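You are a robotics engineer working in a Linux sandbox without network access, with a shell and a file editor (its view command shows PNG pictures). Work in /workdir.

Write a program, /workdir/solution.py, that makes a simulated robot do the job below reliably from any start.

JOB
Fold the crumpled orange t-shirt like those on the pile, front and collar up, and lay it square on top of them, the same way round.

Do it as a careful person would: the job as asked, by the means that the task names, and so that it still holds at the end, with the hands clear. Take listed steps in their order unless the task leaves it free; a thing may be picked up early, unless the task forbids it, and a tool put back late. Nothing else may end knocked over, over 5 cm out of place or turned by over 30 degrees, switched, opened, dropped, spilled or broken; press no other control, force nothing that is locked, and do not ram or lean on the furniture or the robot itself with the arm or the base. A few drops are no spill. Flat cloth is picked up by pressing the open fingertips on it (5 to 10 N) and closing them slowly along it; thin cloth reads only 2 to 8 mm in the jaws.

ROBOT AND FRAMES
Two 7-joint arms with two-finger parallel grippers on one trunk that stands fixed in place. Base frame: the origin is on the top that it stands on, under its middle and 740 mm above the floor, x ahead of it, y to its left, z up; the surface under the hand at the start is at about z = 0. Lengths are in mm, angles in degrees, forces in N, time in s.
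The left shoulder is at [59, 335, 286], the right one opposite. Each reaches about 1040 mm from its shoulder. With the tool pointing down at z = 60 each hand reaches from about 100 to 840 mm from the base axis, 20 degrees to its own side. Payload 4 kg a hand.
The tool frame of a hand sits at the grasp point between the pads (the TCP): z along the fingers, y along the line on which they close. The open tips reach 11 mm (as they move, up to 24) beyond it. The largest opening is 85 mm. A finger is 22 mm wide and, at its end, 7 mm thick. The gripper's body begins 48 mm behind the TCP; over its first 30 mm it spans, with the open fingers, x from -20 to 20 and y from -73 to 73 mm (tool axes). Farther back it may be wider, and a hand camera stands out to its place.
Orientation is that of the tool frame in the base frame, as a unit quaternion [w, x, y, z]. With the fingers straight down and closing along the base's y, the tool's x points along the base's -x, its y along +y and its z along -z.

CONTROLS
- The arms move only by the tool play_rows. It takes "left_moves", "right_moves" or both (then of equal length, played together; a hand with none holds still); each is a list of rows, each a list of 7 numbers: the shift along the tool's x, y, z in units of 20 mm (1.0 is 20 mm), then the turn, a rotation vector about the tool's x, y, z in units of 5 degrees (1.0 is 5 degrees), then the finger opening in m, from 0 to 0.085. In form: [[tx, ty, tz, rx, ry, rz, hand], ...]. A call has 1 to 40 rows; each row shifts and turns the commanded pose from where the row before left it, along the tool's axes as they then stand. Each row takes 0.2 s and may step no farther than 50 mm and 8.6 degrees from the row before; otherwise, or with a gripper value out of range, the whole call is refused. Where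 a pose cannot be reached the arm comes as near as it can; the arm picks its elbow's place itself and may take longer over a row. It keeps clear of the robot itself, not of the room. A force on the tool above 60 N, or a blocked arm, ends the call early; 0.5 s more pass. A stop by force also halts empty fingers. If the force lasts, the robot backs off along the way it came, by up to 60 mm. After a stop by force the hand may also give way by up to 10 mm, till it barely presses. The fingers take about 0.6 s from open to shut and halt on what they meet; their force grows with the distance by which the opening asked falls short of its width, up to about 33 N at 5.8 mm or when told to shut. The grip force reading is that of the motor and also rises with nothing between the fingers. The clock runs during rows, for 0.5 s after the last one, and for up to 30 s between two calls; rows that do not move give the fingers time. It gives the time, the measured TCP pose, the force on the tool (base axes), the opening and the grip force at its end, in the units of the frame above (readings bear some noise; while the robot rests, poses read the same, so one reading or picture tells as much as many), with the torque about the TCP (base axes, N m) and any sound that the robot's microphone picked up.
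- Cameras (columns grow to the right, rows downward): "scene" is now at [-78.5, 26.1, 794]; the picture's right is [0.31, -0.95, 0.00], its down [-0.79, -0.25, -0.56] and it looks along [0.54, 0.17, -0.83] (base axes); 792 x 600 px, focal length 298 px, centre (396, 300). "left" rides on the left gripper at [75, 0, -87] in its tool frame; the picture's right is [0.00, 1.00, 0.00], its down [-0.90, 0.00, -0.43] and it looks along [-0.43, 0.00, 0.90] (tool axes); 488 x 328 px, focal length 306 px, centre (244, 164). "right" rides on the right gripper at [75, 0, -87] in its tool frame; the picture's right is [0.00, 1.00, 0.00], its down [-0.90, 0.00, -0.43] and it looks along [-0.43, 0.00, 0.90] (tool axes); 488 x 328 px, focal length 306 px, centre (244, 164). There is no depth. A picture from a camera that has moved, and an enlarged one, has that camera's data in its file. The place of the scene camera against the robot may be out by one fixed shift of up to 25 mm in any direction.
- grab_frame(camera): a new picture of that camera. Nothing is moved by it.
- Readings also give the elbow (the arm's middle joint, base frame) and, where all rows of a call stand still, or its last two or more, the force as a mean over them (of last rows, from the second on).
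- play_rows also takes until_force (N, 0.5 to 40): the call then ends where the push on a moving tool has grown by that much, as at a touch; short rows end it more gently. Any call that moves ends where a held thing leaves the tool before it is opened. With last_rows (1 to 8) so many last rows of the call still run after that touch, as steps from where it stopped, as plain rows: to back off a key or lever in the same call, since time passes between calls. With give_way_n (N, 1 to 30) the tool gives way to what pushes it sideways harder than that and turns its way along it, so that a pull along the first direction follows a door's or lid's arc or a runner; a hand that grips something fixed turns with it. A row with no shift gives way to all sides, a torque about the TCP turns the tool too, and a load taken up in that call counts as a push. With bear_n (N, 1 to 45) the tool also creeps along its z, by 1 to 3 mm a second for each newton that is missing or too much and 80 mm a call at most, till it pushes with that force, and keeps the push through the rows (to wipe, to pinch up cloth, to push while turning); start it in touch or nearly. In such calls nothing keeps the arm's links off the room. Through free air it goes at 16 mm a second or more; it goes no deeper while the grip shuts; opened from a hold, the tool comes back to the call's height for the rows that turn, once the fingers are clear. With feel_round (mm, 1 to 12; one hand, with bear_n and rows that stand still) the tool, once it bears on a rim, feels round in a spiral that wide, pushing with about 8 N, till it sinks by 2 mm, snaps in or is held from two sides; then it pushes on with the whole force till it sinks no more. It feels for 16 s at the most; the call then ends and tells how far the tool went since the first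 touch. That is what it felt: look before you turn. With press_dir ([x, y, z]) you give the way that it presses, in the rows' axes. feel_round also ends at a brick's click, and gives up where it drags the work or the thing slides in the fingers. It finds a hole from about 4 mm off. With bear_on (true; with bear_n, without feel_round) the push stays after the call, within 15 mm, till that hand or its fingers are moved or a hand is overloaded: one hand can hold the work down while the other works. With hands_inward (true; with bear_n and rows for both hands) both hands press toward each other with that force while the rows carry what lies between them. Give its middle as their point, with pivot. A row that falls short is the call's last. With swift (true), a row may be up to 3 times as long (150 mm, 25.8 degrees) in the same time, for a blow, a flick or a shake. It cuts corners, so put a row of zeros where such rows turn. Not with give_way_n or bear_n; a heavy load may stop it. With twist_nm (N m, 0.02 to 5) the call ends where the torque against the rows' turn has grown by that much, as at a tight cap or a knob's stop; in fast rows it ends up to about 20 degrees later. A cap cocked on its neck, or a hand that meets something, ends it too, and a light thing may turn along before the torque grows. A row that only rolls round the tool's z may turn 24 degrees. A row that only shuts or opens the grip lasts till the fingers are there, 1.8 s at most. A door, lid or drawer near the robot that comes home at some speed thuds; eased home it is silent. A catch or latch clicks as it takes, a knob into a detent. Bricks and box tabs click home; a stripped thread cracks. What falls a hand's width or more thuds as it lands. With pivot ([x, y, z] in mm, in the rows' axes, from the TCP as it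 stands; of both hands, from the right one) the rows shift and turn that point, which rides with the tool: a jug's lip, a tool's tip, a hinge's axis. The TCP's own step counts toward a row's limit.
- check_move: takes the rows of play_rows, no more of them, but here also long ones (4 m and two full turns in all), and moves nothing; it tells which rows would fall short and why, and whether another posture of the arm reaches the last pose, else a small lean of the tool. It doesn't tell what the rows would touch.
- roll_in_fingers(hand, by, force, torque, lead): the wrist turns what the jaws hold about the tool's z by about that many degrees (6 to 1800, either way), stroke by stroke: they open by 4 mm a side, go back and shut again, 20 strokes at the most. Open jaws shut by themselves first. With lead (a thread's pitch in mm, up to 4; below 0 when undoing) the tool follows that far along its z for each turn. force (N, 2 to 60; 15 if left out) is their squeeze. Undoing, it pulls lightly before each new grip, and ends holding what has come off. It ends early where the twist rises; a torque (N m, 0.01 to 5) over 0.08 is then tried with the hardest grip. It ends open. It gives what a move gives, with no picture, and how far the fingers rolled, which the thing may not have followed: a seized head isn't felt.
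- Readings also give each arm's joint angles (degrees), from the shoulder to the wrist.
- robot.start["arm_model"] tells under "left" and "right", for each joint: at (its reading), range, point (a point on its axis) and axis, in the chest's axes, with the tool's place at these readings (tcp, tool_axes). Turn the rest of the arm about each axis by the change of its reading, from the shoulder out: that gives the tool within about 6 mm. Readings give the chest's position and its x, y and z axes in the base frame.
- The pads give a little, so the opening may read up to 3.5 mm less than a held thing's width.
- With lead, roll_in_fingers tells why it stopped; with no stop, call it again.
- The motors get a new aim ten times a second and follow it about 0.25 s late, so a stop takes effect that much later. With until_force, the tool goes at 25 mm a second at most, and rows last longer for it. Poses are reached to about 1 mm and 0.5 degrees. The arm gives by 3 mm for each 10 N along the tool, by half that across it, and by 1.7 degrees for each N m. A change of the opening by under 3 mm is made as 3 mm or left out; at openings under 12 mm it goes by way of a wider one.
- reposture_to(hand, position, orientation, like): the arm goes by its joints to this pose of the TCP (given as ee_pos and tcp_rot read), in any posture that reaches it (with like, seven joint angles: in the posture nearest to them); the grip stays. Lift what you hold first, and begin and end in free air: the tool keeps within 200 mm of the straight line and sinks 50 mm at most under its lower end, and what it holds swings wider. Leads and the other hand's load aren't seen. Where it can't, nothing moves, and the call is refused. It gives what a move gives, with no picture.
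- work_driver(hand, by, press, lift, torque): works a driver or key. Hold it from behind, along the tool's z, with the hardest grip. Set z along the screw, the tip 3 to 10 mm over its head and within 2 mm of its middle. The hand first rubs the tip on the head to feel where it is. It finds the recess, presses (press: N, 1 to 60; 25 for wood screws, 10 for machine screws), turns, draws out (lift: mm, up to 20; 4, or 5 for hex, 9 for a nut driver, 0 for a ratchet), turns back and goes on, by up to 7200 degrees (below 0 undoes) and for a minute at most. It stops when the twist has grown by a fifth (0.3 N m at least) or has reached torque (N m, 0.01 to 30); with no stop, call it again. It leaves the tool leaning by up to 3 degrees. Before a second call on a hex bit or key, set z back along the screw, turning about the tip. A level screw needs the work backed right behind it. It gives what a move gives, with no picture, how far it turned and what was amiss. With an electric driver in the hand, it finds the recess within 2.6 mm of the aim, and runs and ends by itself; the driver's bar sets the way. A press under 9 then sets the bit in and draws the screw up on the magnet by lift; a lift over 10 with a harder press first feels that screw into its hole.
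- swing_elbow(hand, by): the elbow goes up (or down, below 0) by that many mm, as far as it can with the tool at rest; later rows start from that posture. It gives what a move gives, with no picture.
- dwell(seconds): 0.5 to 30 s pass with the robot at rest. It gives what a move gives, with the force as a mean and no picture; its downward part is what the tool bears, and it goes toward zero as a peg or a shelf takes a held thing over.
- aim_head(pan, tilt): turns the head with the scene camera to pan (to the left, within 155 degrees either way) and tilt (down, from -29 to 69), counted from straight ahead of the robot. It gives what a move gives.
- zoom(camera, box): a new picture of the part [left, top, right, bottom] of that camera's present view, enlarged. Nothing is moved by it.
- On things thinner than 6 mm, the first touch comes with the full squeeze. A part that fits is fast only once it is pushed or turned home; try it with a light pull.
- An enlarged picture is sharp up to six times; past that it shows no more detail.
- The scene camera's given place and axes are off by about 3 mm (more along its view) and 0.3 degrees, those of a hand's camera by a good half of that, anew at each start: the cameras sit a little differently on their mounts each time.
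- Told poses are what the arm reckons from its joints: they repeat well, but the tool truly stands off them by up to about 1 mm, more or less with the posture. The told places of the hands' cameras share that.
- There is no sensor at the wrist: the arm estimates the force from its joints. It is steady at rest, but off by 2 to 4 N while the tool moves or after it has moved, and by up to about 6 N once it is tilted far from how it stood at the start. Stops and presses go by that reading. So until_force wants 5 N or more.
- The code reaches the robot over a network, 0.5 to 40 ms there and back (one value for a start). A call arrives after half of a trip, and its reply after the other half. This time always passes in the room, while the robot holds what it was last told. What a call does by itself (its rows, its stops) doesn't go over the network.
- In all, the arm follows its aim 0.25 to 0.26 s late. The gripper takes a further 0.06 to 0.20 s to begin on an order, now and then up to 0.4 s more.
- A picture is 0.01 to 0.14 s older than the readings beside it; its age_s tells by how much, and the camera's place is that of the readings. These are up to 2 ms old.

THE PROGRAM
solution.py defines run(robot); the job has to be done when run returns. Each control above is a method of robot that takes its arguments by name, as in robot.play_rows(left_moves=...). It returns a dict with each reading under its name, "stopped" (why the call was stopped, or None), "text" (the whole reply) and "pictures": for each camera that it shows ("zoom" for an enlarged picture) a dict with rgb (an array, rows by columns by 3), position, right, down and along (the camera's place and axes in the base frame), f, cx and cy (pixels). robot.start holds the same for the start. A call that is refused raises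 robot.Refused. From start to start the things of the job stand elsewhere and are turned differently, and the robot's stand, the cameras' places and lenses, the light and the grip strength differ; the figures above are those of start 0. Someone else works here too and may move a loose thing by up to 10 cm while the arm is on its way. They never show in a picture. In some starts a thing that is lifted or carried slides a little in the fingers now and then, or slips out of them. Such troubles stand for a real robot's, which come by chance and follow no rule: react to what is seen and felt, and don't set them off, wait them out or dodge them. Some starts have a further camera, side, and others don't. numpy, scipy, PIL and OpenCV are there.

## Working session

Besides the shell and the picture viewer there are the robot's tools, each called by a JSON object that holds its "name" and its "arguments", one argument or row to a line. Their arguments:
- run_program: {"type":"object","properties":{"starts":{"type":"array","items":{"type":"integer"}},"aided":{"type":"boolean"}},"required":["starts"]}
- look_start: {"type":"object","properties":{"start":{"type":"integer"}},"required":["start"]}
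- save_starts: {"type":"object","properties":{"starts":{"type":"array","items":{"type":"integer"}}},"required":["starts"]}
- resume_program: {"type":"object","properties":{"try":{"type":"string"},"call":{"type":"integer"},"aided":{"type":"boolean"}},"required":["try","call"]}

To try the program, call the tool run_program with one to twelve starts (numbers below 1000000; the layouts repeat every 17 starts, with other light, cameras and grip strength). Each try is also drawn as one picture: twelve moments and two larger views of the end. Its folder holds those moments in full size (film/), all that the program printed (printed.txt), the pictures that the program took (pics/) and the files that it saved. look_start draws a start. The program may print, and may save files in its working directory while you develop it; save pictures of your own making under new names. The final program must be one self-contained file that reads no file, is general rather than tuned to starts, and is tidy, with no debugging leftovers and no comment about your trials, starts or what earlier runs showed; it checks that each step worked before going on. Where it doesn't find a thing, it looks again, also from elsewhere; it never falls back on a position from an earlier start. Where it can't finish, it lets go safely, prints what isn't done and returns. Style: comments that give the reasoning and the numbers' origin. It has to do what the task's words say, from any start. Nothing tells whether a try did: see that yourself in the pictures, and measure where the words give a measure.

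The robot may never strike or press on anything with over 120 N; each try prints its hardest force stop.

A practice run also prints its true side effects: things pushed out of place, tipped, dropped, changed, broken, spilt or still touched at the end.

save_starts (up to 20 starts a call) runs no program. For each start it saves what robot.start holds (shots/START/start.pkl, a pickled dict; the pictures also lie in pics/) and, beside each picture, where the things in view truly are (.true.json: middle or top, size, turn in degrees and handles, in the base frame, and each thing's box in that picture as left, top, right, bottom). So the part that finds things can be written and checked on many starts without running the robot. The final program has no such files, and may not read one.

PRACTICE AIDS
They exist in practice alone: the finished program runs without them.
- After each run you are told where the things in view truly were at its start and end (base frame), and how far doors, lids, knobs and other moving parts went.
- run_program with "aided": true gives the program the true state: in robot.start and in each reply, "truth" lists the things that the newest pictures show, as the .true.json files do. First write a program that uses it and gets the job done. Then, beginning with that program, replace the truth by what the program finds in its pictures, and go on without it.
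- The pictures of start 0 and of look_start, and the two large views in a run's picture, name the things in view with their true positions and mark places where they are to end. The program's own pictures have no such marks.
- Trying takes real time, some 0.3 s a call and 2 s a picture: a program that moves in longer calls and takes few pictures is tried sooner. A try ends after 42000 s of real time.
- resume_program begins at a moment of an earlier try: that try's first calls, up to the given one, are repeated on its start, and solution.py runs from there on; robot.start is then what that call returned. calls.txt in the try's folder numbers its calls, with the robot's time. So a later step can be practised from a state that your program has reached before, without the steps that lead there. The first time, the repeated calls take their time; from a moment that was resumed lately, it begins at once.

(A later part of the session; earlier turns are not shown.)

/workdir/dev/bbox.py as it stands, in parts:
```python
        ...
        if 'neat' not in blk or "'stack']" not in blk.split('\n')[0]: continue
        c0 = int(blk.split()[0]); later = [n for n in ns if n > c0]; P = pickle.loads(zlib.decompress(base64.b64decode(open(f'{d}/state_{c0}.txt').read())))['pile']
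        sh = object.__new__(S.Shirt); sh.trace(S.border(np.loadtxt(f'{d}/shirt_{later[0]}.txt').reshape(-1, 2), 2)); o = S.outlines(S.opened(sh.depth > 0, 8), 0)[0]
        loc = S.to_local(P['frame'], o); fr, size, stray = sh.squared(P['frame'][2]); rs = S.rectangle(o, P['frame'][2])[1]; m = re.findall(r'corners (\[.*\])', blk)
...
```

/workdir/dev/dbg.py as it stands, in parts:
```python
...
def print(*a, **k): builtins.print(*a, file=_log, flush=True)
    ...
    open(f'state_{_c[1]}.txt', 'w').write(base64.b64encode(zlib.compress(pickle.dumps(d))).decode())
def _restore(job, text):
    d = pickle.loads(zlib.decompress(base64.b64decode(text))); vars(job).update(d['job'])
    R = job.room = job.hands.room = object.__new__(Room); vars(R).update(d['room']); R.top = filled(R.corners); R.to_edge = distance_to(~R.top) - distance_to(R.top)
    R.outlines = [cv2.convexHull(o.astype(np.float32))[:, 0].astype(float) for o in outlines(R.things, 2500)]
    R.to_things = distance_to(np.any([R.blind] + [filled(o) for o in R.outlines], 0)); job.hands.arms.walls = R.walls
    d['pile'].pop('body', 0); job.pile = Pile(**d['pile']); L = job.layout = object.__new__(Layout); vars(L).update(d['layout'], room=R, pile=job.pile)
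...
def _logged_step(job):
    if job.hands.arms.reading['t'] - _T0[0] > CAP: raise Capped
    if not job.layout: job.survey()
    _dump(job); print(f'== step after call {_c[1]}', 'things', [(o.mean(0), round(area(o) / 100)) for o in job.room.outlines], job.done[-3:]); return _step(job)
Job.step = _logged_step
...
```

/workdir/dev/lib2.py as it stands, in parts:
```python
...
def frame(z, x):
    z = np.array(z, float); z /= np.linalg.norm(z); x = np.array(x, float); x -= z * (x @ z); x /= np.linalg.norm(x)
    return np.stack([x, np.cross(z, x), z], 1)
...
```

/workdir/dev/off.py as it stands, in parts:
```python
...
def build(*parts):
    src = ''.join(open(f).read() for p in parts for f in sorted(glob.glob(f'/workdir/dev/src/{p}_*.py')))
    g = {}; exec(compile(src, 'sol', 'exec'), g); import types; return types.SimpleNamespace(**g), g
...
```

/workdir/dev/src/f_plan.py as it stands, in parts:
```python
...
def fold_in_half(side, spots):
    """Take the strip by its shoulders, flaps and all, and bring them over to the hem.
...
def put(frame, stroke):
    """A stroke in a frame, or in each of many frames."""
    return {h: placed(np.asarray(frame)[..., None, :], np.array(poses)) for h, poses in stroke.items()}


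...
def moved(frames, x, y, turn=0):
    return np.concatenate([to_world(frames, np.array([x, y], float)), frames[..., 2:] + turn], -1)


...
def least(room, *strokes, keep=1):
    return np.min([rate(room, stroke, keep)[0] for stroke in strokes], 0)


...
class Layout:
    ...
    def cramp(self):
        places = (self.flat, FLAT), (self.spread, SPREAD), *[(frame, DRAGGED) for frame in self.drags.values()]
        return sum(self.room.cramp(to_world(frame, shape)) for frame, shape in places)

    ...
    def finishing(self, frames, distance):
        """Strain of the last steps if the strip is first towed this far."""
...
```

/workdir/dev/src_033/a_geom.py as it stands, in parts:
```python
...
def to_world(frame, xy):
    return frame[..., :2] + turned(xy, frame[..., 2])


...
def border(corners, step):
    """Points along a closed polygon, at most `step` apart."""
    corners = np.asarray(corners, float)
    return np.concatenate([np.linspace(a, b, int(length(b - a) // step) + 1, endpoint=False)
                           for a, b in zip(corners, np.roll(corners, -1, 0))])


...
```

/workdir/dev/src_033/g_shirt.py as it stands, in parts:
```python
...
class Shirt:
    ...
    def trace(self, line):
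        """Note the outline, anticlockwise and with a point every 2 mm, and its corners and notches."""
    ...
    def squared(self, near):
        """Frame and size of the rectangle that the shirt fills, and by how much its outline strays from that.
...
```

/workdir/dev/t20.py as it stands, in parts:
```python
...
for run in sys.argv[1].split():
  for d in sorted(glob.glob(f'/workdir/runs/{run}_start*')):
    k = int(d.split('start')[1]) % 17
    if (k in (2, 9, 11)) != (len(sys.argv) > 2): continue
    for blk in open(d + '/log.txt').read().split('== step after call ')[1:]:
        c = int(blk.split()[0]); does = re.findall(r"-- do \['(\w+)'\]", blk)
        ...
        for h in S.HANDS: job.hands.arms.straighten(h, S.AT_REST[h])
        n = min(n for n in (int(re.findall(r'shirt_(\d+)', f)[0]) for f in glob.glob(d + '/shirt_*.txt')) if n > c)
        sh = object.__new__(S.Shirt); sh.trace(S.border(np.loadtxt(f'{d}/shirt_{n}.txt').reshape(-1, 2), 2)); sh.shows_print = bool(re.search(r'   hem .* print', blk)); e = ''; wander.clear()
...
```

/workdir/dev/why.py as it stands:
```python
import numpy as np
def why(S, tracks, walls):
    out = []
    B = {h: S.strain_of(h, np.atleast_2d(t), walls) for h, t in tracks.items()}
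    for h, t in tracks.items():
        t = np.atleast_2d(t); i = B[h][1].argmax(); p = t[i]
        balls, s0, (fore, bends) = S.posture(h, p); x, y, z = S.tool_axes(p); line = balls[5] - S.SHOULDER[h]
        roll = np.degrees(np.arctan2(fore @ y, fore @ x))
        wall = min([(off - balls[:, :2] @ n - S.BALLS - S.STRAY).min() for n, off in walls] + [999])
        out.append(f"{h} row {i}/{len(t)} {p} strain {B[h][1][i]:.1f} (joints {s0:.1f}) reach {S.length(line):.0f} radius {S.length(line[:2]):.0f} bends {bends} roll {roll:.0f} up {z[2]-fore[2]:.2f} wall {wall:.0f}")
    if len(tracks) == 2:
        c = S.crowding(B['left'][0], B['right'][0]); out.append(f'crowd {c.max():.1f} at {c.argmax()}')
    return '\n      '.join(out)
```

```bash
cd /workdir/dev; cat off.py; cat t21.py; cat src/b_arm.py
```

```text
import sys, glob, json, numpy as np, cv2, re, importlib
sys.path.insert(0, '/workdir/dev')
from load import load
from mont import mont
def build(*parts):
    src = ''.join(open(f).read() for p in parts for f in sorted(glob.glob(f'/workdir/dev/src/{p}_*.py')))
    g = {}; exec(compile(src, 'sol', 'exec'), g); import types; return types.SimpleNamespace(**g), g
def sweep_views(S, d):
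    fs = sorted(f for f in glob.glob(d + '/pics/*.png') if '000_' not in f)[:12]; out = []
    P = ((-50, 420, 510, 35), (0, 420, 510, 35), (45, 420, 510, 35), (45, 290, 450, 10), (0, 290, 450, 10), (-60, 290, 450, 10))
    for i, f in enumerate(fs):
        hd, r, z, lean = P[i // 2]
        poses = {h: S.pose(S.around(h, hd, r), z, hd, S.unit(hd) * lean, 85) for h in S.HANDS}
        out.append(S.View(load(f), 'left' if 'left' in f else 'right', poses))
    return out
def show(a):
    "plan -> x up, y left"
    return np.ascontiguousarray(np.swapaxes(a, 0, 1)[::-1, ::-1])
src = open('t20.py').read()
src = src.replace("if does[-1:] not in", "if not (d.endswith(sys.argv[3]) and c == int(sys.argv[4])) or does[-1:] not in")
src = src.replace("Fake.reposture_to = repost", """put = Fake.put
def pt(s, h, p, R):
    e = put(s, h, p, R)
    if 'job' in globals() and job.hands.holding and h == 'right': print(p, s.q[h], s.q['left'], np.array(s.r['left_ee_pos']))
    return e
Fake.put = pt; plan = S.Arms.plan
def pl(self, *a, **k): r = plan(self, *a, **k); print('plan', r[1]); return r
S.Arms.plan = pl
Fake.reposture_to = repost""")
exec(src)
# --------------------------------------------------------------- arm model
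# Shoulders and link lengths are those of the robot's arm model.  Each arm is
# kept in an upright plane, elbow up, and is wrapped in balls for clearance.
SHOULDER = {'left': np.array([60., 330, 286]), 'right': np.array([60., -330, 286])}
SENSE = {'left': -1, 'right': 1}       # the left arm's joints turn the other way round
UPPER_ARM, FOREARM, WRIST_TO_TCP = 421, 314, 310
CAMERA_AT = np.array([75., 0, -87])
BALLS = np.array([50, 50, 50, 48, 48, 48, 46, 45, 40, 26, 26, 28, 28, 18, 18], float)
STRAY = np.array([7, 14, 20, 14, 7] + [0] * 10)    # the elbow does not quite keep to that plane
ELBOW, WRIST, FINGERS = 2, 5, 13       # the numbers of their balls
POSTS = ((60, 330, 50, 330), (60, -330, 50, 330), (0, 0, 42, 200), (-40, 0, 40, 900))  # x, y, radius, top
SHELF_HEIGHT, SHELF_DEPTH = 775, 195   # room left for what hangs on a wall above the work
LIMIT = 9                      # each term of the strain reaches this at its hard limit


def tip_length(opening):
    """The fingertips swing forward as they close: 11 mm past the TCP open, 24 mm shut."""
    return np.interp(opening, [20, 40, 60, 85], [24, 22.8, 19, 11])


def tool_axes(poses):
    tilt = np.radians(poses[..., 4:6])
    size = length(tilt)
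    z = at(tilt * np.sinc(size / np.pi)[..., None], -np.cos(size))
    level = at(unit(poses[..., 3]), 0)
    x = level - (dot(level, z) / (1 + np.cos(size)))[..., None] * (z - [0, 0, 1])
    return x, np.cross(z, x), z


def tool_frame(poses):
    """TCP and rotation matrix of poses."""
    x, y, z = tool_axes(poses)
    return poses[..., :3] - tip_length(poses[..., 6:]) * z, np.stack([x, y, z], -1)


def heading(hand, point):
    return bearing(point[..., :2] - SHOULDER[hand][:2])


def roll_of(hand, poses):
    """The camera's bearing, counted from the arm's heading.  The wrist's stop lies at about half a turn."""
    return poses[..., 3] - heading(hand, poses)


def around(hand, angle, radius):
    return SHOULDER[hand][:2] + unit(angle) * np.asarray(radius)[..., None]


def excess(value, easy, hard):
    """0 up to the easy value, LIMIT at the hard one, and steep beyond that."""
    share = np.maximum((value - easy) / (hard - easy), 0)
    return LIMIT * (share ** 2 + 10 * np.maximum(share - 1, 0))


def posture(hand, poses):
    """Balls round the arm, strain on its joints, and the direction of its forearm with its three bends."""
    x, y, z = tool_axes(poses)
    tcp = poses[..., :3] - tip_length(poses[..., 6:]) * z
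    wrist = tcp - WRIST_TO_TCP * z
    line = wrist - SHOULDER[hand]
    reach, radius = length(line), length(line[..., :2]) + 1e-6
    cosine = (UPPER_ARM ** 2 + reach ** 2 - FOREARM ** 2) / (2 * UPPER_ARM * reach)
    rise = np.arctan2(line[..., 2], radius) + np.arccos(np.clip(cosine, -1, 1))
    upper = at(line[..., :2] * (np.cos(rise) / radius)[..., None], np.sin(rise))
    elbow = SHOULDER[hand] + UPPER_ARM * upper
    fore = (wrist - elbow) / length(wrist - elbow)[..., None]
    bends = np.degrees([np.pi / 2 - rise, np.arccos(np.clip(dot(upper, fore), -1, 1)),
                        np.arccos(np.clip(dot(fore, z), -1, 1))])
    roll = np.degrees(np.arctan2(dot(fore, y), dot(fore, x)))
    # The joint ranges allow a reach of 243 to 735, a wrist bend of 117 and a
    # roll of 175.  A straight wrist, or one above the shoulder, is singular, and
    # an upper arm that leans back does not follow when the hand swings round.
    strain = (excess(reach, 700, 730) + excess(reach, 292, 258) + excess(radius, 140, 70) + excess(bends[0], 10, -15)
              + excess(bends[2], 102, 115) + excess(bends[2], 25, 0) + excess(abs(roll), 150, 175)
              + excess(z[..., 2] - fore[..., 2], -.1, .3))
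    knuckle, finger = (18 + poses[..., 6:] / 3) * y, (8 + poses[..., 6:] / 2) * y
    balls = np.stack([elbow - 280 * upper, elbow - 140 * upper, elbow, elbow + 105 * fore, elbow + 210 * fore, wrist,
                      tcp - 225 * z, tcp - 150 * z, tcp - 95 * z, tcp - 50 * z + knuckle, tcp - 50 * z - knuckle,
                      tcp - 100 * z + 72 * x + 22 * y, tcp - 100 * z + 72 * x - 22 * y, tcp + finger, tcp - finger], -2)
    return balls, strain, (fore, bends)


def joint_angles(hand, goal):
    """The seven joints' angles at a pose, with the arm in its upright plane."""
    balls, _, (fore, (shoulder, elbow, wrist)) = posture(hand, goal)
    x, y, z = tool_axes(goal)
    turn, sign = heading(hand, balls[WRIST]), SENSE[hand]
    normal = at(unit(turn + 90), 0)
    twist, roll = np.degrees(np.arctan2([z @ normal, fore @ y], [z @ np.cross(normal, fore), fore @ x]))
    return np.array([sign * turn, shoulder, 0, elbow, -sign * twist, wrist, sign * roll])


def strain_of(hand, poses, walls):
    """Balls and strain of poses, counting the walls, the table and the robot's own posts."""
    balls, strain, _ = posture(hand, poses)
    height = balls[..., 2]
    gap = height - BALLS + 15                       # the table is the best known of them
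    gap[..., FINGERS:] = np.inf                     # and the fingers are meant to touch it
    for normal, offset in walls:
        to_wall = offset - balls[..., :2] @ normal - BALLS - STRAY
        to_shelf = np.maximum(to_wall - SHELF_DEPTH, SHELF_HEIGHT - height - BALLS) + 20
        gap = np.minimum(gap, np.minimum(to_wall, to_shelf))
    for x, y, radius, top in POSTS:
        first = WRIST + 1 if y == SHOULDER[hand][1] else 0
        to_post = length(at(balls[..., :2] - (x, y), np.maximum(height - top, 0))) - BALLS - radius
        gap[..., first:] = np.minimum(gap, to_post)[..., first:]
    return balls, strain + excess(gap.min(-1), 50, 5)


def crowding(balls, others):
    """Strain from the nearness of the two arms."""
    balls, others, radii = (part.astype(np.float32) for part in (balls, others, BALLS + STRAY))
    square = (dot(balls, balls)[..., :, None] + dot(others, others)[..., None, :]
              - 2 * balls @ np.swapaxes(others, -1, -2))
    gap = np.sqrt(np.maximum(square, 0)) - (radii[:, None] + radii)
    return excess(gap.reshape(*gap.shape[:-2], -1).min(-1), 45, 5)


def with_tilts(poses, tilts):
    out = np.array(np.broadcast_to(poses[..., None, :], poses.shape[:-1] + (tilts.shape[-2], 7)))
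    out[..., 4:6] += tilts
    return out


def eased(hand, poses, walls, keep, over=None):
    """Each pose with the `keep` extra tilts that suit the arm best; their balls and their strain.

    Fingers that are to pinch come down from the poses `over` these.  They may tip
    only about the line on which they close, so that both still meet the table.
    """
    if over is not None:
        amounts = np.array([0, 7, -7, 14, -14, 22, -22])
        tilts, price = amounts[:, None] * unit(poses[..., 3:4]), (amounts / 14) ** 2
    else:
        amounts = np.array([(0, 0), (15, 0), (30, 0), (45, 0), (58, 0), (-15, 0), (-30, 0),
                            (0, 18), (0, -18), (30, 25), (30, -25)])
        tilts, price = turned(amounts, heading(hand, poses)[..., None]), (length(amounts) / 40) ** 2
    options = with_tilts(poses, tilts)
    balls, strain = strain_of(hand, options, walls)
    if over is not None:
        strain = np.maximum(strain, strain_of(hand, with_tilts(over, tilts), walls)[1])
    best = (*np.indices(strain.shape[:-1] + (keep,))[:-1], np.argsort(strain + price)[..., :keep])
    return options[best], balls[best], (strain + price)[best]


TILTS = np.array(sorted((t for t in grid(*[np.arange(-64, 65, 8)] * 2) if length(t) < 66), key=length))
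TILT_CHANGE = (length(TILTS[:, None] - TILTS) / 16) ** 2


def relieved(tracks, walls, still, exact):
    """Tilt the hands along their tracks so that the arms reach and keep clear.

    The tilts are chosen for a whole track at once (dynamic programming), one arm
    after the other.  Returns the tracks and the worst strain left on them.
    """
    tracks, moving = dict(tracks), [h for h in HANDS if h not in still]
    options = {h: with_tilts(tracks[h], TILTS) for h in moving}
    fits = {h: strain_of(h, options[h], walls) for h in moving}
    for turn, hand in enumerate(moving + moving[:-1]):
        balls, strain = fits[hand]
        if turn or len(moving) == 1:
            strain = strain + crowding(balls, posture(OTHER[hand], tracks[OTHER[hand]])[0][:, None])
        cost = strain + (length(TILTS) / 40) ** 2
        cost[0, 1:] = 1e9
        cost[-1, 1:] += 1e9 * exact
        total, came = cost[0], []
        for row in cost[1:]:
            through = total + TILT_CHANGE
            came.append(through.argmin(1))
            total = through.min(1) + row
        choice = [total.argmin()]
        for back in came[::-1]:
            choice.insert(0, back[choice[0]])
        tilt = TILTS[choice]
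        tilt[1:-1] = (tilt[:-2] + 2 * tilt[1:-1] + tilt[2:]) / 4
        tracks[hand] = options[hand][:, 0].copy()
        tracks[hand][:, 4:6] += tilt
    fits = {h: strain_of(h, tracks[h], walls) for h in HANDS}
    strain = np.maximum(np.max([fits[h][1] for h in moving], 0), crowding(fits['left'][0], fits['right'][0]))
    return tracks, strain[1:].max() - max(strain[0] - LIMIT / 2, 0)   # a way out of a tight spot is allowed


def paced(tracks, step, turn=8.):
    """Resample both tracks so that no row shifts by more than `step` or turns by more than `turn`."""
    effort = 1e-6
    for track in tracks.values():
        tcp, axes = tool_frame(track)
        angle = np.degrees(Rotation.from_matrix(np.swapaxes(axes[:-1], 1, 2) @ axes[1:]).magnitude())
        effort = np.maximum(effort, np.maximum(length(np.diff(tcp, axis=0)) / step, angle / turn))
    clock = np.r_[0, np.cumsum(effort)]
    times = np.linspace(0, clock[-1], int(clock[-1]) + 2)
    return {h: np.stack([np.interp(times, clock, column) for column in track.T], 1) for h, track in tracks.items()}
```

```bash
cd /workdir/dev; cat t20.py; cat t19.py; cat > t23.py <<'EOF'
"""t23.py runs: the costs of finishing for each tow distance, at each strip state"""
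from off import *
import zlib, base64, pickle
S, g = build('[a-i]'); np.set_printoptions(precision=0, suppress=True, linewidth=200)
dbg = open('dbg.py').read(); exec(dbg[dbg.index('def _restore'):dbg.index('_step = ')], g)
import types
for run in sys.argv[1].split():
  for d in sorted(glob.glob(f'/workdir/runs/{run}_start*')):
    log = open(d + '/log.txt').read(); ns = sorted(int(re.findall(r'shirt_(\d+)', f)[0]) for f in glob.glob(d + '/shirt_*.txt'))
    for blk in log.split('== step after call ')[1:]:
        does = re.findall(r"-- do \['(\w+)'\].*rating ([\d.]*)", blk)
        if not does or does[-1][0] not in ('tow', 'half'): continue
        c0 = int(blk.split()[0]); later = [n for n in ns if n > c0]
        job = types.SimpleNamespace(hands=types.SimpleNamespace(arms=types.SimpleNamespace())); g['_restore'](job, open(f'{d}/state_{c0}.txt').read())
        sh = object.__new__(S.Shirt); sh.trace(S.border(np.loadtxt(f'{d}/shirt_{later[0]}.txt').reshape(-1, 2), 2))
        fr, size, _ = sh.squared(job.frame[2]); fr = S.moved(fr, 0, -size[1] / 2); L = job.layout
        fold = np.array([S.least(L.room, S.put(S.moved(fr, 0, -t), S.fold_in_half(-L.side, {s: (s * S.ASIDE, 420) for s in (1, -1)})), keep=4) for t in S.TOWS])
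        cr = np.array([L.room.cramp(S.to_world(S.moved(fr, 0, -t), S.STRIP)) for t in S.TOWS])
        print(d[-3:], does[-1], fr, np.array([L.finishing(fr, t) for t in S.TOWS]), '\n      fold', fold, 'cramp', cr)
EOF
python3 t23.py 033
```

```text
"""t20.py 'runs' [B]: replay logged hem and spread steps on the kinematic robot; clearances and wander"""
from off import *
from fake import Fake
import zlib, base64, pickle, os
S, g = build('[a-i]'); np.set_printoptions(precision=0, suppress=True, linewidth=250)
dbg = open('dbg.py').read(); g.update(zlib=zlib, base64=base64, pickle=pickle); exec(dbg[dbg.index('def _restore'):dbg.index('_step = Job')], g)
S.Hands.aim = lambda self, hand, grip, shirt: grip
rp = Fake.reposture_to; wander = []
def repost(s, hand, position, orientation, like):
    if job.hands.holding: wander.append(round(max(S.length(s.A[hand].fk(q)[0] - position) for q in np.linspace(s.q[hand], like, 9))))
    return rp(s, hand, position, orientation, like)
Fake.reposture_to = repost; count = 0
for run in sys.argv[1].split():
  for d in sorted(glob.glob(f'/workdir/runs/{run}_start*')):
    k = int(d.split('start')[1]) % 17
    if (k in (2, 9, 11)) != (len(sys.argv) > 2): continue
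    for blk in open(d + '/log.txt').read().split('== step after call ')[1:]:
        c = int(blk.split()[0]); does = re.findall(r"-- do \['(\w+)'\]", blk)
        if does[-1:] not in (['hem'], ['spread']): continue
        R = Fake(k); job = S.Job(R); g['_restore'](job, open(f'{d}/state_{c}.txt').read()); R.walls = job.room.walls
        for h in S.HANDS: job.hands.arms.straighten(h, S.AT_REST[h])
        n = min(n for n in (int(re.findall(r'shirt_(\d+)', f)[0]) for f in glob.glob(d + '/shirt_*.txt')) if n > c)
        sh = object.__new__(S.Shirt); sh.trace(S.border(np.loadtxt(f'{d}/shirt_{n}.txt').reshape(-1, 2), 2)); sh.shows_print = bool(re.search(r'   hem .* print', blk)); e = ''; wander.clear()
        try: job.flatten(sh) or job.spread(sh)
        except S.Trouble as t: e = t
        N = [x for x in R.notes if x[0] in ('carry', 'lead', 'release', 'stretch')]; count += 1
        if not N: print(d[-12:], c, does[-1], e); continue
        m = [min(x[i] for x in N) for i in (1, 2, 3)]; err = max(x[5] for x in N)
        if m[0] < 25 or m[1] < 25 or m[2] < 3 or err > 3 or e or wander or max(abs(R.q[h][2]) for h in S.HANDS) > 35: print(d[-12:], c, does[-1], 'wall, arm, lim', np.array(m), 'err', round(err), *R.q.values(), wander, e, flush=True)
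print(count)
"""t19.py run start call: replay the decision at a logged step on the kinematic robot"""
from off import *
from fake import Fake
from why import why
import zlib, base64, pickle
S, g = build('[a-i]'); np.set_printoptions(precision=0, suppress=True, linewidth=250)
dbg = open('dbg.py').read(); g.update(zlib=zlib, base64=base64, pickle=pickle); exec(dbg[dbg.index('def _restore'):dbg.index('_step = Job')], g)
d = f'/workdir/runs/{sys.argv[1]}_start{sys.argv[2]}'
plan = S.Arms.plan
def pl(self, *a, **kw):
    r = plan(self, *a, **kw); print('plan', round(r[1], 1), why(S, {h: r[0].get(h, self.pose[h]) for h in S.HANDS}, self.walls) if 9 < r[1] < 60 else ''); return r
S.Arms.plan = pl
def pinch(self, shirt, stroke, heap):
    print({h: p[0] for h, p in stroke.items()}); self.approach(stroke, {h: S.over(p[0]) for h, p in stroke.items()}); raise S.Trouble('ok')
S.Hands.pinch = pinch
for c in sys.argv[3:]:
    job = S.Job(Fake(int(sys.argv[2]) % 17)); g['_restore'](job, open(f'{d}/state_{c}.txt').read())
    for h in S.HANDS: job.hands.arms.straighten(h, S.AT_REST[h])
    n = min(n for n in (int(re.findall(r'shirt_(\d+)', f)[0]) for f in glob.glob(d + '/shirt_*.txt')) if n > int(c))
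    sh = object.__new__(S.Shirt); sh.trace(S.border(np.loadtxt(f'{d}/shirt_{n}.txt').reshape(-1, 2), 2))
    try: job.spread(sh)
    except S.Trouble as e: print(e)Traceback (most recent call last):
  File "/workdir/dev/t23.py", line 14, in <module>
    job = types.SimpleNamespace(hands=types.SimpleNamespace(arms=types.SimpleNamespace())); g['_restore'](job, open(f'{d}/state_{c0}.txt').read())
                                                                                            ~~~~~~~~~~~~~^^^^^^^^^^^^^^^^^^^^^^^^^^^^^^^^^^^^^^^^^
  File "<string>", line 2, in _restore
NameError: name 'pickle' is not defined. Did you forget to import 'pickle'?
```

```bash
cd /workdir/dev; sed -i "s/^dbg = open('dbg.py').read(); /dbg = open('dbg.py').read(); g.update(zlib=zlib, base64=base64, pickle=pickle); /" t23.py; python3 t23.py 033; grep -h "^layout" ../runs/033_start1{61,86,59}/log.txt | cut -c1-250
```

```text
159 ('tow', '1.6') [258.   3. 327.] [321. 189. 144. 103.  65.  34.  21.  17.  19.  21.  23.  26.  27.  27.] 
      fold [310. 176. 131.  90.  52.  22.   9.   7.   8.   9.  11.  12.  12.  13.] cramp [0. 0. 0. 0. 0. 0. 0. 0. 0. 0. 0. 0. 0. 1.]
159 ('half', '5.7') [ 178. -122.  330.] [ 21.  35.  35.  34.  26.  26.  27.  33.  34.  35.  49.  80. 153. 251.] 
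      fold [14. 20. 20. 20. 12. 11. 12. 17. 15. 11. 14. 19. 25. 43.] cramp [  0.   0.   1.   1.   2.   2.   3.   4.   5.   7.  13.  33.  87. 138.]
159 ('tow', '2.2') [262.  22. 326.] [385. 246. 198. 152. 110.  72.  39.  23.  19.  20.  22.  25.  28.  30.] 
      fold [374. 231. 182. 137.  95.  57.  24.  10.   8.   8.  10.  11.  13.  14.] cramp [0. 0. 0. 0. 0. 0. 0. 0. 0. 0. 0. 0. 0. 0.]
159 ('half', '6.8') [ 166. -113.  324.] [ 14.  29.  31.  30.  30.  31.  30.  32.  38.  52. 101. 186. 273. 387.] 
      fold [  8.  12.  13.  12.  13.  13.  13.  15.  18.  22.  39.  75. 104. 138.] cramp [  0.   0.   0.   0.   0.   0.   0.   0.   0.   2.   6.  26.  68. 109.]
160 ('tow', '2.0') [267.   9. 327.] [355. 219. 172. 128.  87.  51.  27.  20.  17.  18.  20.  22.  25.  26.] 
      fold [346. 206. 159. 115.  75.  39.  15.   8.   7.   8.   9.  10.  11.  11.] cramp [0. 0. 0. 0. 0. 0. 0. 0. 0. 0. 0. 0. 0. 1.]
160 ('half', '5.5') [ 169. -126.  325.] [ 14.  26.  27.  28.  27.  27.  26.  29.  39.  60.  82. 167. 269. 355.] 
      fold [ 8. 11. 11. 11. 12. 12. 12. 13. 18. 26. 21. 43. 77. 97.] cramp [  0.   0.   0.   0.   1.   1.   1.   1.   3.   6.  12.  54.  98. 145.]
161 ('tow', '3.0') [251.  24. 328.] [380. 241. 194. 153. 113.  74.  42.  28.  24.  27.  33.  36.  38.  38.] 
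      fold [361. 220. 172. 132.  91.  54.  25.  12.  12.  14.  20.  21.  21.  21.] cramp [0. 0. 0. 0. 0. 0. 0. 0. 0. 0. 0. 0. 0. 0.]
161 ('tow', '6.6') [ 164. -113.  330.] [ 28.  40.  40.  39.  28.  28.  31.  38.  36.  35.  48.  85. 165. 255.] 
      fold [21. 23. 23. 22. 12. 12. 15. 21. 18. 12. 15. 19. 35. 56.] cramp [  0.   0.   0.   0.   0.   1.   1.   2.   2.   4.   8.  24.  65. 108.]
161 ('half', '10.4') [ 103. -219.  331.] [ 27.  48.  59.  97. 178. 261. 396. 409. 383. 556. 601. 626. 627. 739.] 
      fold [ 20.  12.  15.  20.  36.  56. 148. 150. 147. 131. 111. 127. 153. 191.] cramp [  1.   5.   9.  28.  70. 112. 141. 137. 108. 142. 176. 175. 144. 177.]
161 ('tow', '3.0') [247.  10. 325.] [317. 187. 143. 101.  63.  31.  24.  20.  22.  24.  28.  33.  33.  33.] 
      fold [305. 171. 126.  85.  48.  15.   9.   8.   9.  11.  13.  15.  15.  16.] cramp [0. 0. 0. 0. 0. 0. 0. 0. 0. 0. 0. 0. 0. 0.]
161 ('half', '6.5') [ 163. -114.  326.] [ 19.  35.  38.  38.  38.  33.  28.  31.  39.  51.  77. 152. 245. 345.] 
      fold [ 12.  17.  21.  21.  21.  17.  12.  14.  18.  24.  21.  47.  80. 111.] cramp [  0.   0.   0.   0.   0.   0.   0.   1.   1.   3.   8.  32.  76. 122.]
163 ('tow', '3.6') [244.  18. 324.] [329. 202. 156. 112.  72.  38.  26.  21.  22.  24.  37.  48.  39.  38.] 
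      fold [316. 180. 135.  92.  53.  20.   9.   8.   9.  11.  21.  29.  19.  18.] cramp [0. 0. 0. 0. 0. 0. 0. 0. 0. 0. 0. 0. 0. 0.]
163 ('half', '7.6') [ 158. -100.  320.] [ 17.  47.  49.  43.  45.  46.  51.  56.  68. 110. 184. 322. 433. 560.] 
      fold [  8.  26.  25.  18.  17.  18.  19.  21.  27.  64. 108. 163. 166. 170.] cramp [  0.   0.   0.   0.   0.   0.   0.   0.   0.   1.   5.  20.  61. 103.]
165 ('tow', '2.5') [263.  18. 325.] [370. 234. 186. 141.  99.  61.  28.  22.  18.  19.  21.  24.  26.  29.] 
      fold [361. 219. 171. 127.  85.  47.  15.   8.   7.   8.   9.  10.  11.  12.] cramp [0. 0. 0. 0. 0. 0. 0. 0. 0. 0. 0. 0. 0. 0.]
165 ('half', '6.9') [ 163. -111.  325.] [ 17.  32.  33.  34.  34.  35.  30.  33.  39.  55.  96. 181. 269. 382.] 
      fold [ 10.  15.  15.  16.  16.  17.  13.  15.  18.  25.  35.  71. 101. 135.] cramp [  0.   0.   0.   0.   0.   0.   0.   0.   0.   2.   6.  26.  67. 109.]
165 ('tow', '2.4') [255.  12. 330.] [354. 219. 175. 135.  94.  58.  37.  25.  24.  27.  32.  35.  34.  34.] 
      fold [336. 198. 154. 117.  78.  44.  24.  12.  13.  15.  20.  20.  20.  20.] cramp [0. 0. 0. 0. 0. 0. 0. 0. 0. 0. 0. 0. 1. 1.]
165 ('tow', '5.9') [ 170. -125.  330.] [ 27.  37.  36.  31.  27.  28.  32.  38.  31.  39.  54. 106. 183. 289.] 
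      fold [20. 21. 21. 16. 12. 12. 17. 20. 12. 12. 15. 22. 28. 49.] cramp [  0.   0.   0.   1.   1.   2.   2.   3.   4.   8.  14.  51.  96. 149.]
170 ('tow', '3.8') [249.  19. 323.] [339. 207. 161. 118.  78.  41.  26.  23.  21.  23.  31.  45.  37.  37.] 
      fold [328. 190. 144. 101.  61.  24.   9.   7.   8.  10.  16.  27.  19.  18.] cramp [0. 0. 0. 0. 0. 0. 0. 0. 0. 0. 0. 0. 0. 0.]
170 ('half', '11.2') [ 143. -106.  321.] [ 23.  62.  50.  52.  55.  58.  67.  82. 116. 185. 308. 410. 539. 561.] 
      fold [ 13.  35.  22.  21.  21.  22.  27.  36.  71. 118. 163. 159. 165. 150.] cramp [  0.   0.   0.   0.   0.   0.   0.   0.   1.   4.  12.  52.  91. 122.]
171 ('tow', '2.1') [260.  13. 326.] [351. 216. 170. 126.  86.  49.  24.  20.  18.  20.  23.  25.  28.  29.] 
      fold [341. 202. 155. 112.  72.  36.  11.   8.   8.   8.  10.  11.  12.  13.] cramp [0. 0. 0. 0. 0. 0. 0. 0. 0. 0. 0. 0. 0. 0.]
171 ('tow', '6.1') [ 167. -121.  329.] [ 27.  38.  38.  37.  27.  27.  28.  37.  36.  38.  53. 104. 187. 261.] 
      fold [20. 21. 21. 21. 12. 12. 13. 21. 17. 11. 15. 22. 35. 51.] cramp [  0.   0.   0.   0.   0.   1.   1.   2.   3.   5.  10.  37.  77. 116.]
171 ('half', '10.2') [ 104. -224.  331.] [ 30.  49.  60. 106. 191. 269. 391. 387. 475. 553. 609. 603. 635. 782.] 
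      fold [ 23.  12.  15.  21.  32.  51. 139. 141. 139. 123. 110. 123. 160. 206.] cramp [  1.   6.  11.  39.  81. 122. 147. 132. 107. 155. 184. 167. 145. 191.]
172 ('half', '1.7') [395. 120. 174.] [  2.  62. 135. 237. 395. 532. 616. 688. 726. 740. 745. 767. 818. 887.] 
      fold [  1.  54. 118. 186. 249. 309. 327. 327. 327. 327. 327. 328. 328. 327.] cramp [ 0.  1.  4.  8. 31. 39. 39. 39. 39. 39. 39. 39. 39. 39.]
179 ('half', '1.9') [319. 162. 178.] [  4.  35.  80. 148. 261. 381. 452. 526. 551. 573. 613. 641. 683. 764.] 
      fold [  2.  20.  62. 120. 177. 222. 235. 244. 253. 263. 276. 287. 296. 311.] cramp [ 0.  1.  3.  6. 23. 39. 39. 39. 39. 39. 39. 39. 39. 39.]
181 ('half', '1.3') [400. 116. 171.] [  3.  46.  90. 189. 329. 470. 598. 665. 721. 741. 744. 761. 796. 858.] 
      fold [  1.  38.  76. 150. 229. 277. 321. 327. 327. 327. 328. 327. 327. 327.] cramp [ 0.  1.  3.  6. 19. 39. 39. 39. 39. 39. 39. 39. 39. 39.]
184 ('tow', '3.3') [200. -27. 324.] [135.  39.  31.  26.  29.  38.  52.  67.  55.  55.  48.  56.  55.  59.] 
      fold [116.  15.   8.   7.  12.  21.  32.  38.  23.  23.  23.  23.  23.  26.] cramp [0. 0. 0. 0. 0. 0. 0. 0. 0. 0. 0. 0. 0. 0.]
184 ('half', '7.9') [151. -99. 325.] [ 21.  60.  49.  50.  48.  52.  44.  52.  57.  75. 145. 258. 371. 487.] 
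      fold [ 14.  34.  23.  23.  23.  23.  15.  23.  26.  36.  73. 121. 156. 161.] cramp [  0.   0.   0.   0.   0.   0.   0.   0.   0.   1.   5.  19.  61. 105.]
186 ('tow', '1.9') [260.  18. 328.] [372. 236. 187. 143. 106.  68.  38.  23.  21.  23.  25.  28.  31.  32.] 
      fold [359. 218. 171. 127.  90.  53.  24.  10.   9.  11.  13.  14.  15.  17.] cramp [0. 0. 0. 0. 0. 0. 0. 0. 0. 0. 0. 0. 0. 0.]
186 ('tow', '6.3') [ 166. -121.  330.] [ 27.  37.  37.  36.  27.  27.  29.  37.  34.  38.  53. 106. 189. 266.] 
      fold [20. 21. 21. 20. 12. 12. 14. 21. 16. 12. 15. 22. 35. 52.] cramp [  0.   0.   0.   0.   1.   1.   1.   2.   3.   6.  11.  39.  81. 120.]
186 ('half', '10.3') [ 105. -225.  331.] [ 28.  49.  60. 109. 190. 271. 390. 382. 463. 542. 605. 609. 630. 784.] 
      fold [ 21.  12.  15.  22.  32.  51. 136. 139. 136. 120. 109. 127. 159. 206.] cramp [  2.   6.  12.  42.  85. 126. 149. 134. 110. 158. 189. 169. 149. 197.]
layout {'shift': array([0., 0.]), 'side': 1, 'flat': array([245.,  26., 324.]), 'drags': {'left': array([336., 565., 194.]), 'right': array([189.,  19., 306.])}, 'spread': array([175., 306., 250.]), 'spread_side': -1, 'planned_cramp': np.float64(1.81
layout {'shift': array([0., 0.]), 'side': 1, 'flat': array([259.,  19., 326.]), 'drags': {'left': array([336., 565., 194.]), 'right': array([189.,  19., 306.])}, 'spread': array([175., 306., 250.]), 'spread_side': -1, 'planned_cramp': np.float64(3.01
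layout {'shift': array([0., 0.]), 'side': 1, 'flat': array([259.,  19., 326.]), 'drags': {'left': array([336., 565., 194.]), 'right': array([154.,  61., 300.])}, 'spread': array([175., 306., 250.]), 'spread_side': -1, 'planned_cramp': np.float64(2.90
```

```bash
cd /workdir/dev; ./sum2.sh 031; diff src_031/i_job.py src/i_job.py; python3 top.py 031 "153 154 155 156 157 158 162 164 166 167 168 169"
```

```text
031_start153: heap(0.4) tip(0.5) spread(0.4) spread(1.1) spread(1.3) hem(97.1) X hem(1.9) hem(2.1) side(0.0) side(0.9) tow(2.7) half(6.9) stack(5.2) neat False capped 
031_start154: heap(0.4) tip(0.6) spread(0.4) spread(1.1) hem(109.9) X hem(1.9) side(0.1) side(1.0) tow(1.7) half(4.9) stack(4.9) neat False capped 
031_start155: heap(0.8) tip(0.3) spread(2.1) hem(42.2) X hem(1.5) hem(1.6) side(2.9) side(0.1) half(2.8) stack(1.3) neat False capped 
031_start156: heap(0.4) tip(1.3) spread(0.4) hem(43.3) X hem(1.9) spread(0.4) spread(1.3) hem(106.0) X hem(1.9) hem(2.2) side(0.0) side(1.0) tow(2.1) half(5.8) stack(5.1) neat True 
031_start157: heap(0.4) tip(1.1) spread(0.4) spread(1.1) hem(103.7) X hem(2.0) side(0.1) side(1.0) tow(1.4) half(6.1) stack(5.1) neat False capped 
031_start158: heap(0.4) tip(0.5) spread(0.5) spread(1.1) hem(109.1) X hem(2.0) hem(7.9) hem(2.2) side(0.0) hem(2.2) spread(2.2) hem(112.8) X hem(2.0) side(0.2) side(0.9) tow(2.5) half(5.8) stack(5.1) neat False capped 
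031_start162: heap(0.8) tip(0.1) spread(3.8) spread(7.4) hem(35.1) X hem(4.7) spread(6.3) hem(3.7) hem(3.7) side(3.3) side(0.1) half(2.8) stack(3.1) neat True 
031_start164: heap(0.6) tip(0.5) spread(2.1) spread(2.7) hem(8.4) [a move ended early: a hand fell short] hem(2.4) spread(1.5) hem(4.6) hem(2.7) hem(1.6) side(3.1) side(0.1) half(1.5) stack(1.2) neat False capped 
031_start166: heap(0.4) tip(0.9) [a move ended early: stopped in row 15 (l] heap(0.5) tip(0.5) spread(0.4) spread(0.5) hem(106.7) X hem(1.9) side(0.1) side(2.0) tow(1.9) half(5.0) stack(5.0) neat True 
031_start167: heap(0.5) tip(0.5) spread(0.6) spread(0.5) hem(16.7) X hem(22.7) X hem(16.7) side(0.2) side(1.1) tow(4.7) half(6.1) stack(5.3) neat False capped 
031_start168: heap(0.4) tip(0.8) spread(0.5) spread(1.1) hem(2.0) hem(2.2) hem(2.2) side(0.0) side(0.9) tow(2.0) half(6.7) stack(5.1) neat True 
031_start169: heap(0.4) tip(0.5) spread(0.4) hem(142.1) X hem(2.0) spread(0.4) hem(374.2) X hem(449.1) X hem(374.2) X hem(449.1) X spread(0.4) hem(124.3) X hem(1.9) hem(2.1) side(0.0) side(0.9) tow(2.2) half(6.2) stack(5.3) neat True 
2a3
> FIRST = 1
113c114
<             if true and smooth and not shirt.shows_print and self.fold_side(shirt, frame, 1, self.pile.body[0] / 2):
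---
>             if true and smooth and not shirt.shows_print and self.fold_side(shirt, frame, FIRST, self.pile.body[0] / 2 + FIRST * CREEP):
133c134
<             stroke = put(frame, tow(side, size[0] / 2 - 20, distance))
---
>             stroke = put(frame, tow(side, size[0], distance))
135,136c136
<         # The shoulders slope back to the side folds, so the fingers keep well inside of these;
<         # but hands that are less than 130 mm apart have to lean away from each other.
---
>         # The shoulders slope back to the side folds, so the fingers keep well inside of these.
138c138
<         xs = {s: s * np.clip(65, edge - 25, edge - 18) for s, edge in edges.items()}
---
>         xs = {s: s * np.clip(ASIDE, edge - 25, edge - 18) for s, edge in edges.items()}
158c158
<         side, half_span = self.layout.side, size[0] / 2 - 22
---
>         side = self.layout.side
163,164c163,164
<         stroke = joined(put(frame, take_packet(side, half_span, size[1])),
<                         put(self.pile.frame, lay_packet(side, half_span, size[1], self.pile.top)))
---
>         goal = moved(self.pile.frame, CREEP / 2, 0, -np.degrees(CREEP / size[1]))
>         stroke = joined(put(frame, take_packet(side, size[1])), put(goal, lay_packet(side, size[1], self.pile.top)))
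178,179c178,179
<         frame, misfit = shirt.fit(BODY[BODY[:, 0] < 60], self.frame)
<         off = np.array([shirt.edge(frame, 0, 1, y) for y in range(30, 370, 30)]) - width / 2
---
>         frame, misfit = shirt.fit(BODY[FIRST * BODY[:, 0] < 60], self.frame)
>         off = np.array([shirt.edge(frame, 0, FIRST, y) for y in range(30, 370, 30)]) - width / 2 - FIRST * CREEP
181c181
<         return misfit < 16 and abs(off).max() < 18 and self.fold_side(shirt, frame, -1, width / 2 - np.median(off) / 2)
---
>         return misfit < 16 and abs(off).max() < 18 and self.fold_side(shirt, frame, -FIRST, width / 2 - FIRST * CREEP - np.median(off) / 2)
```

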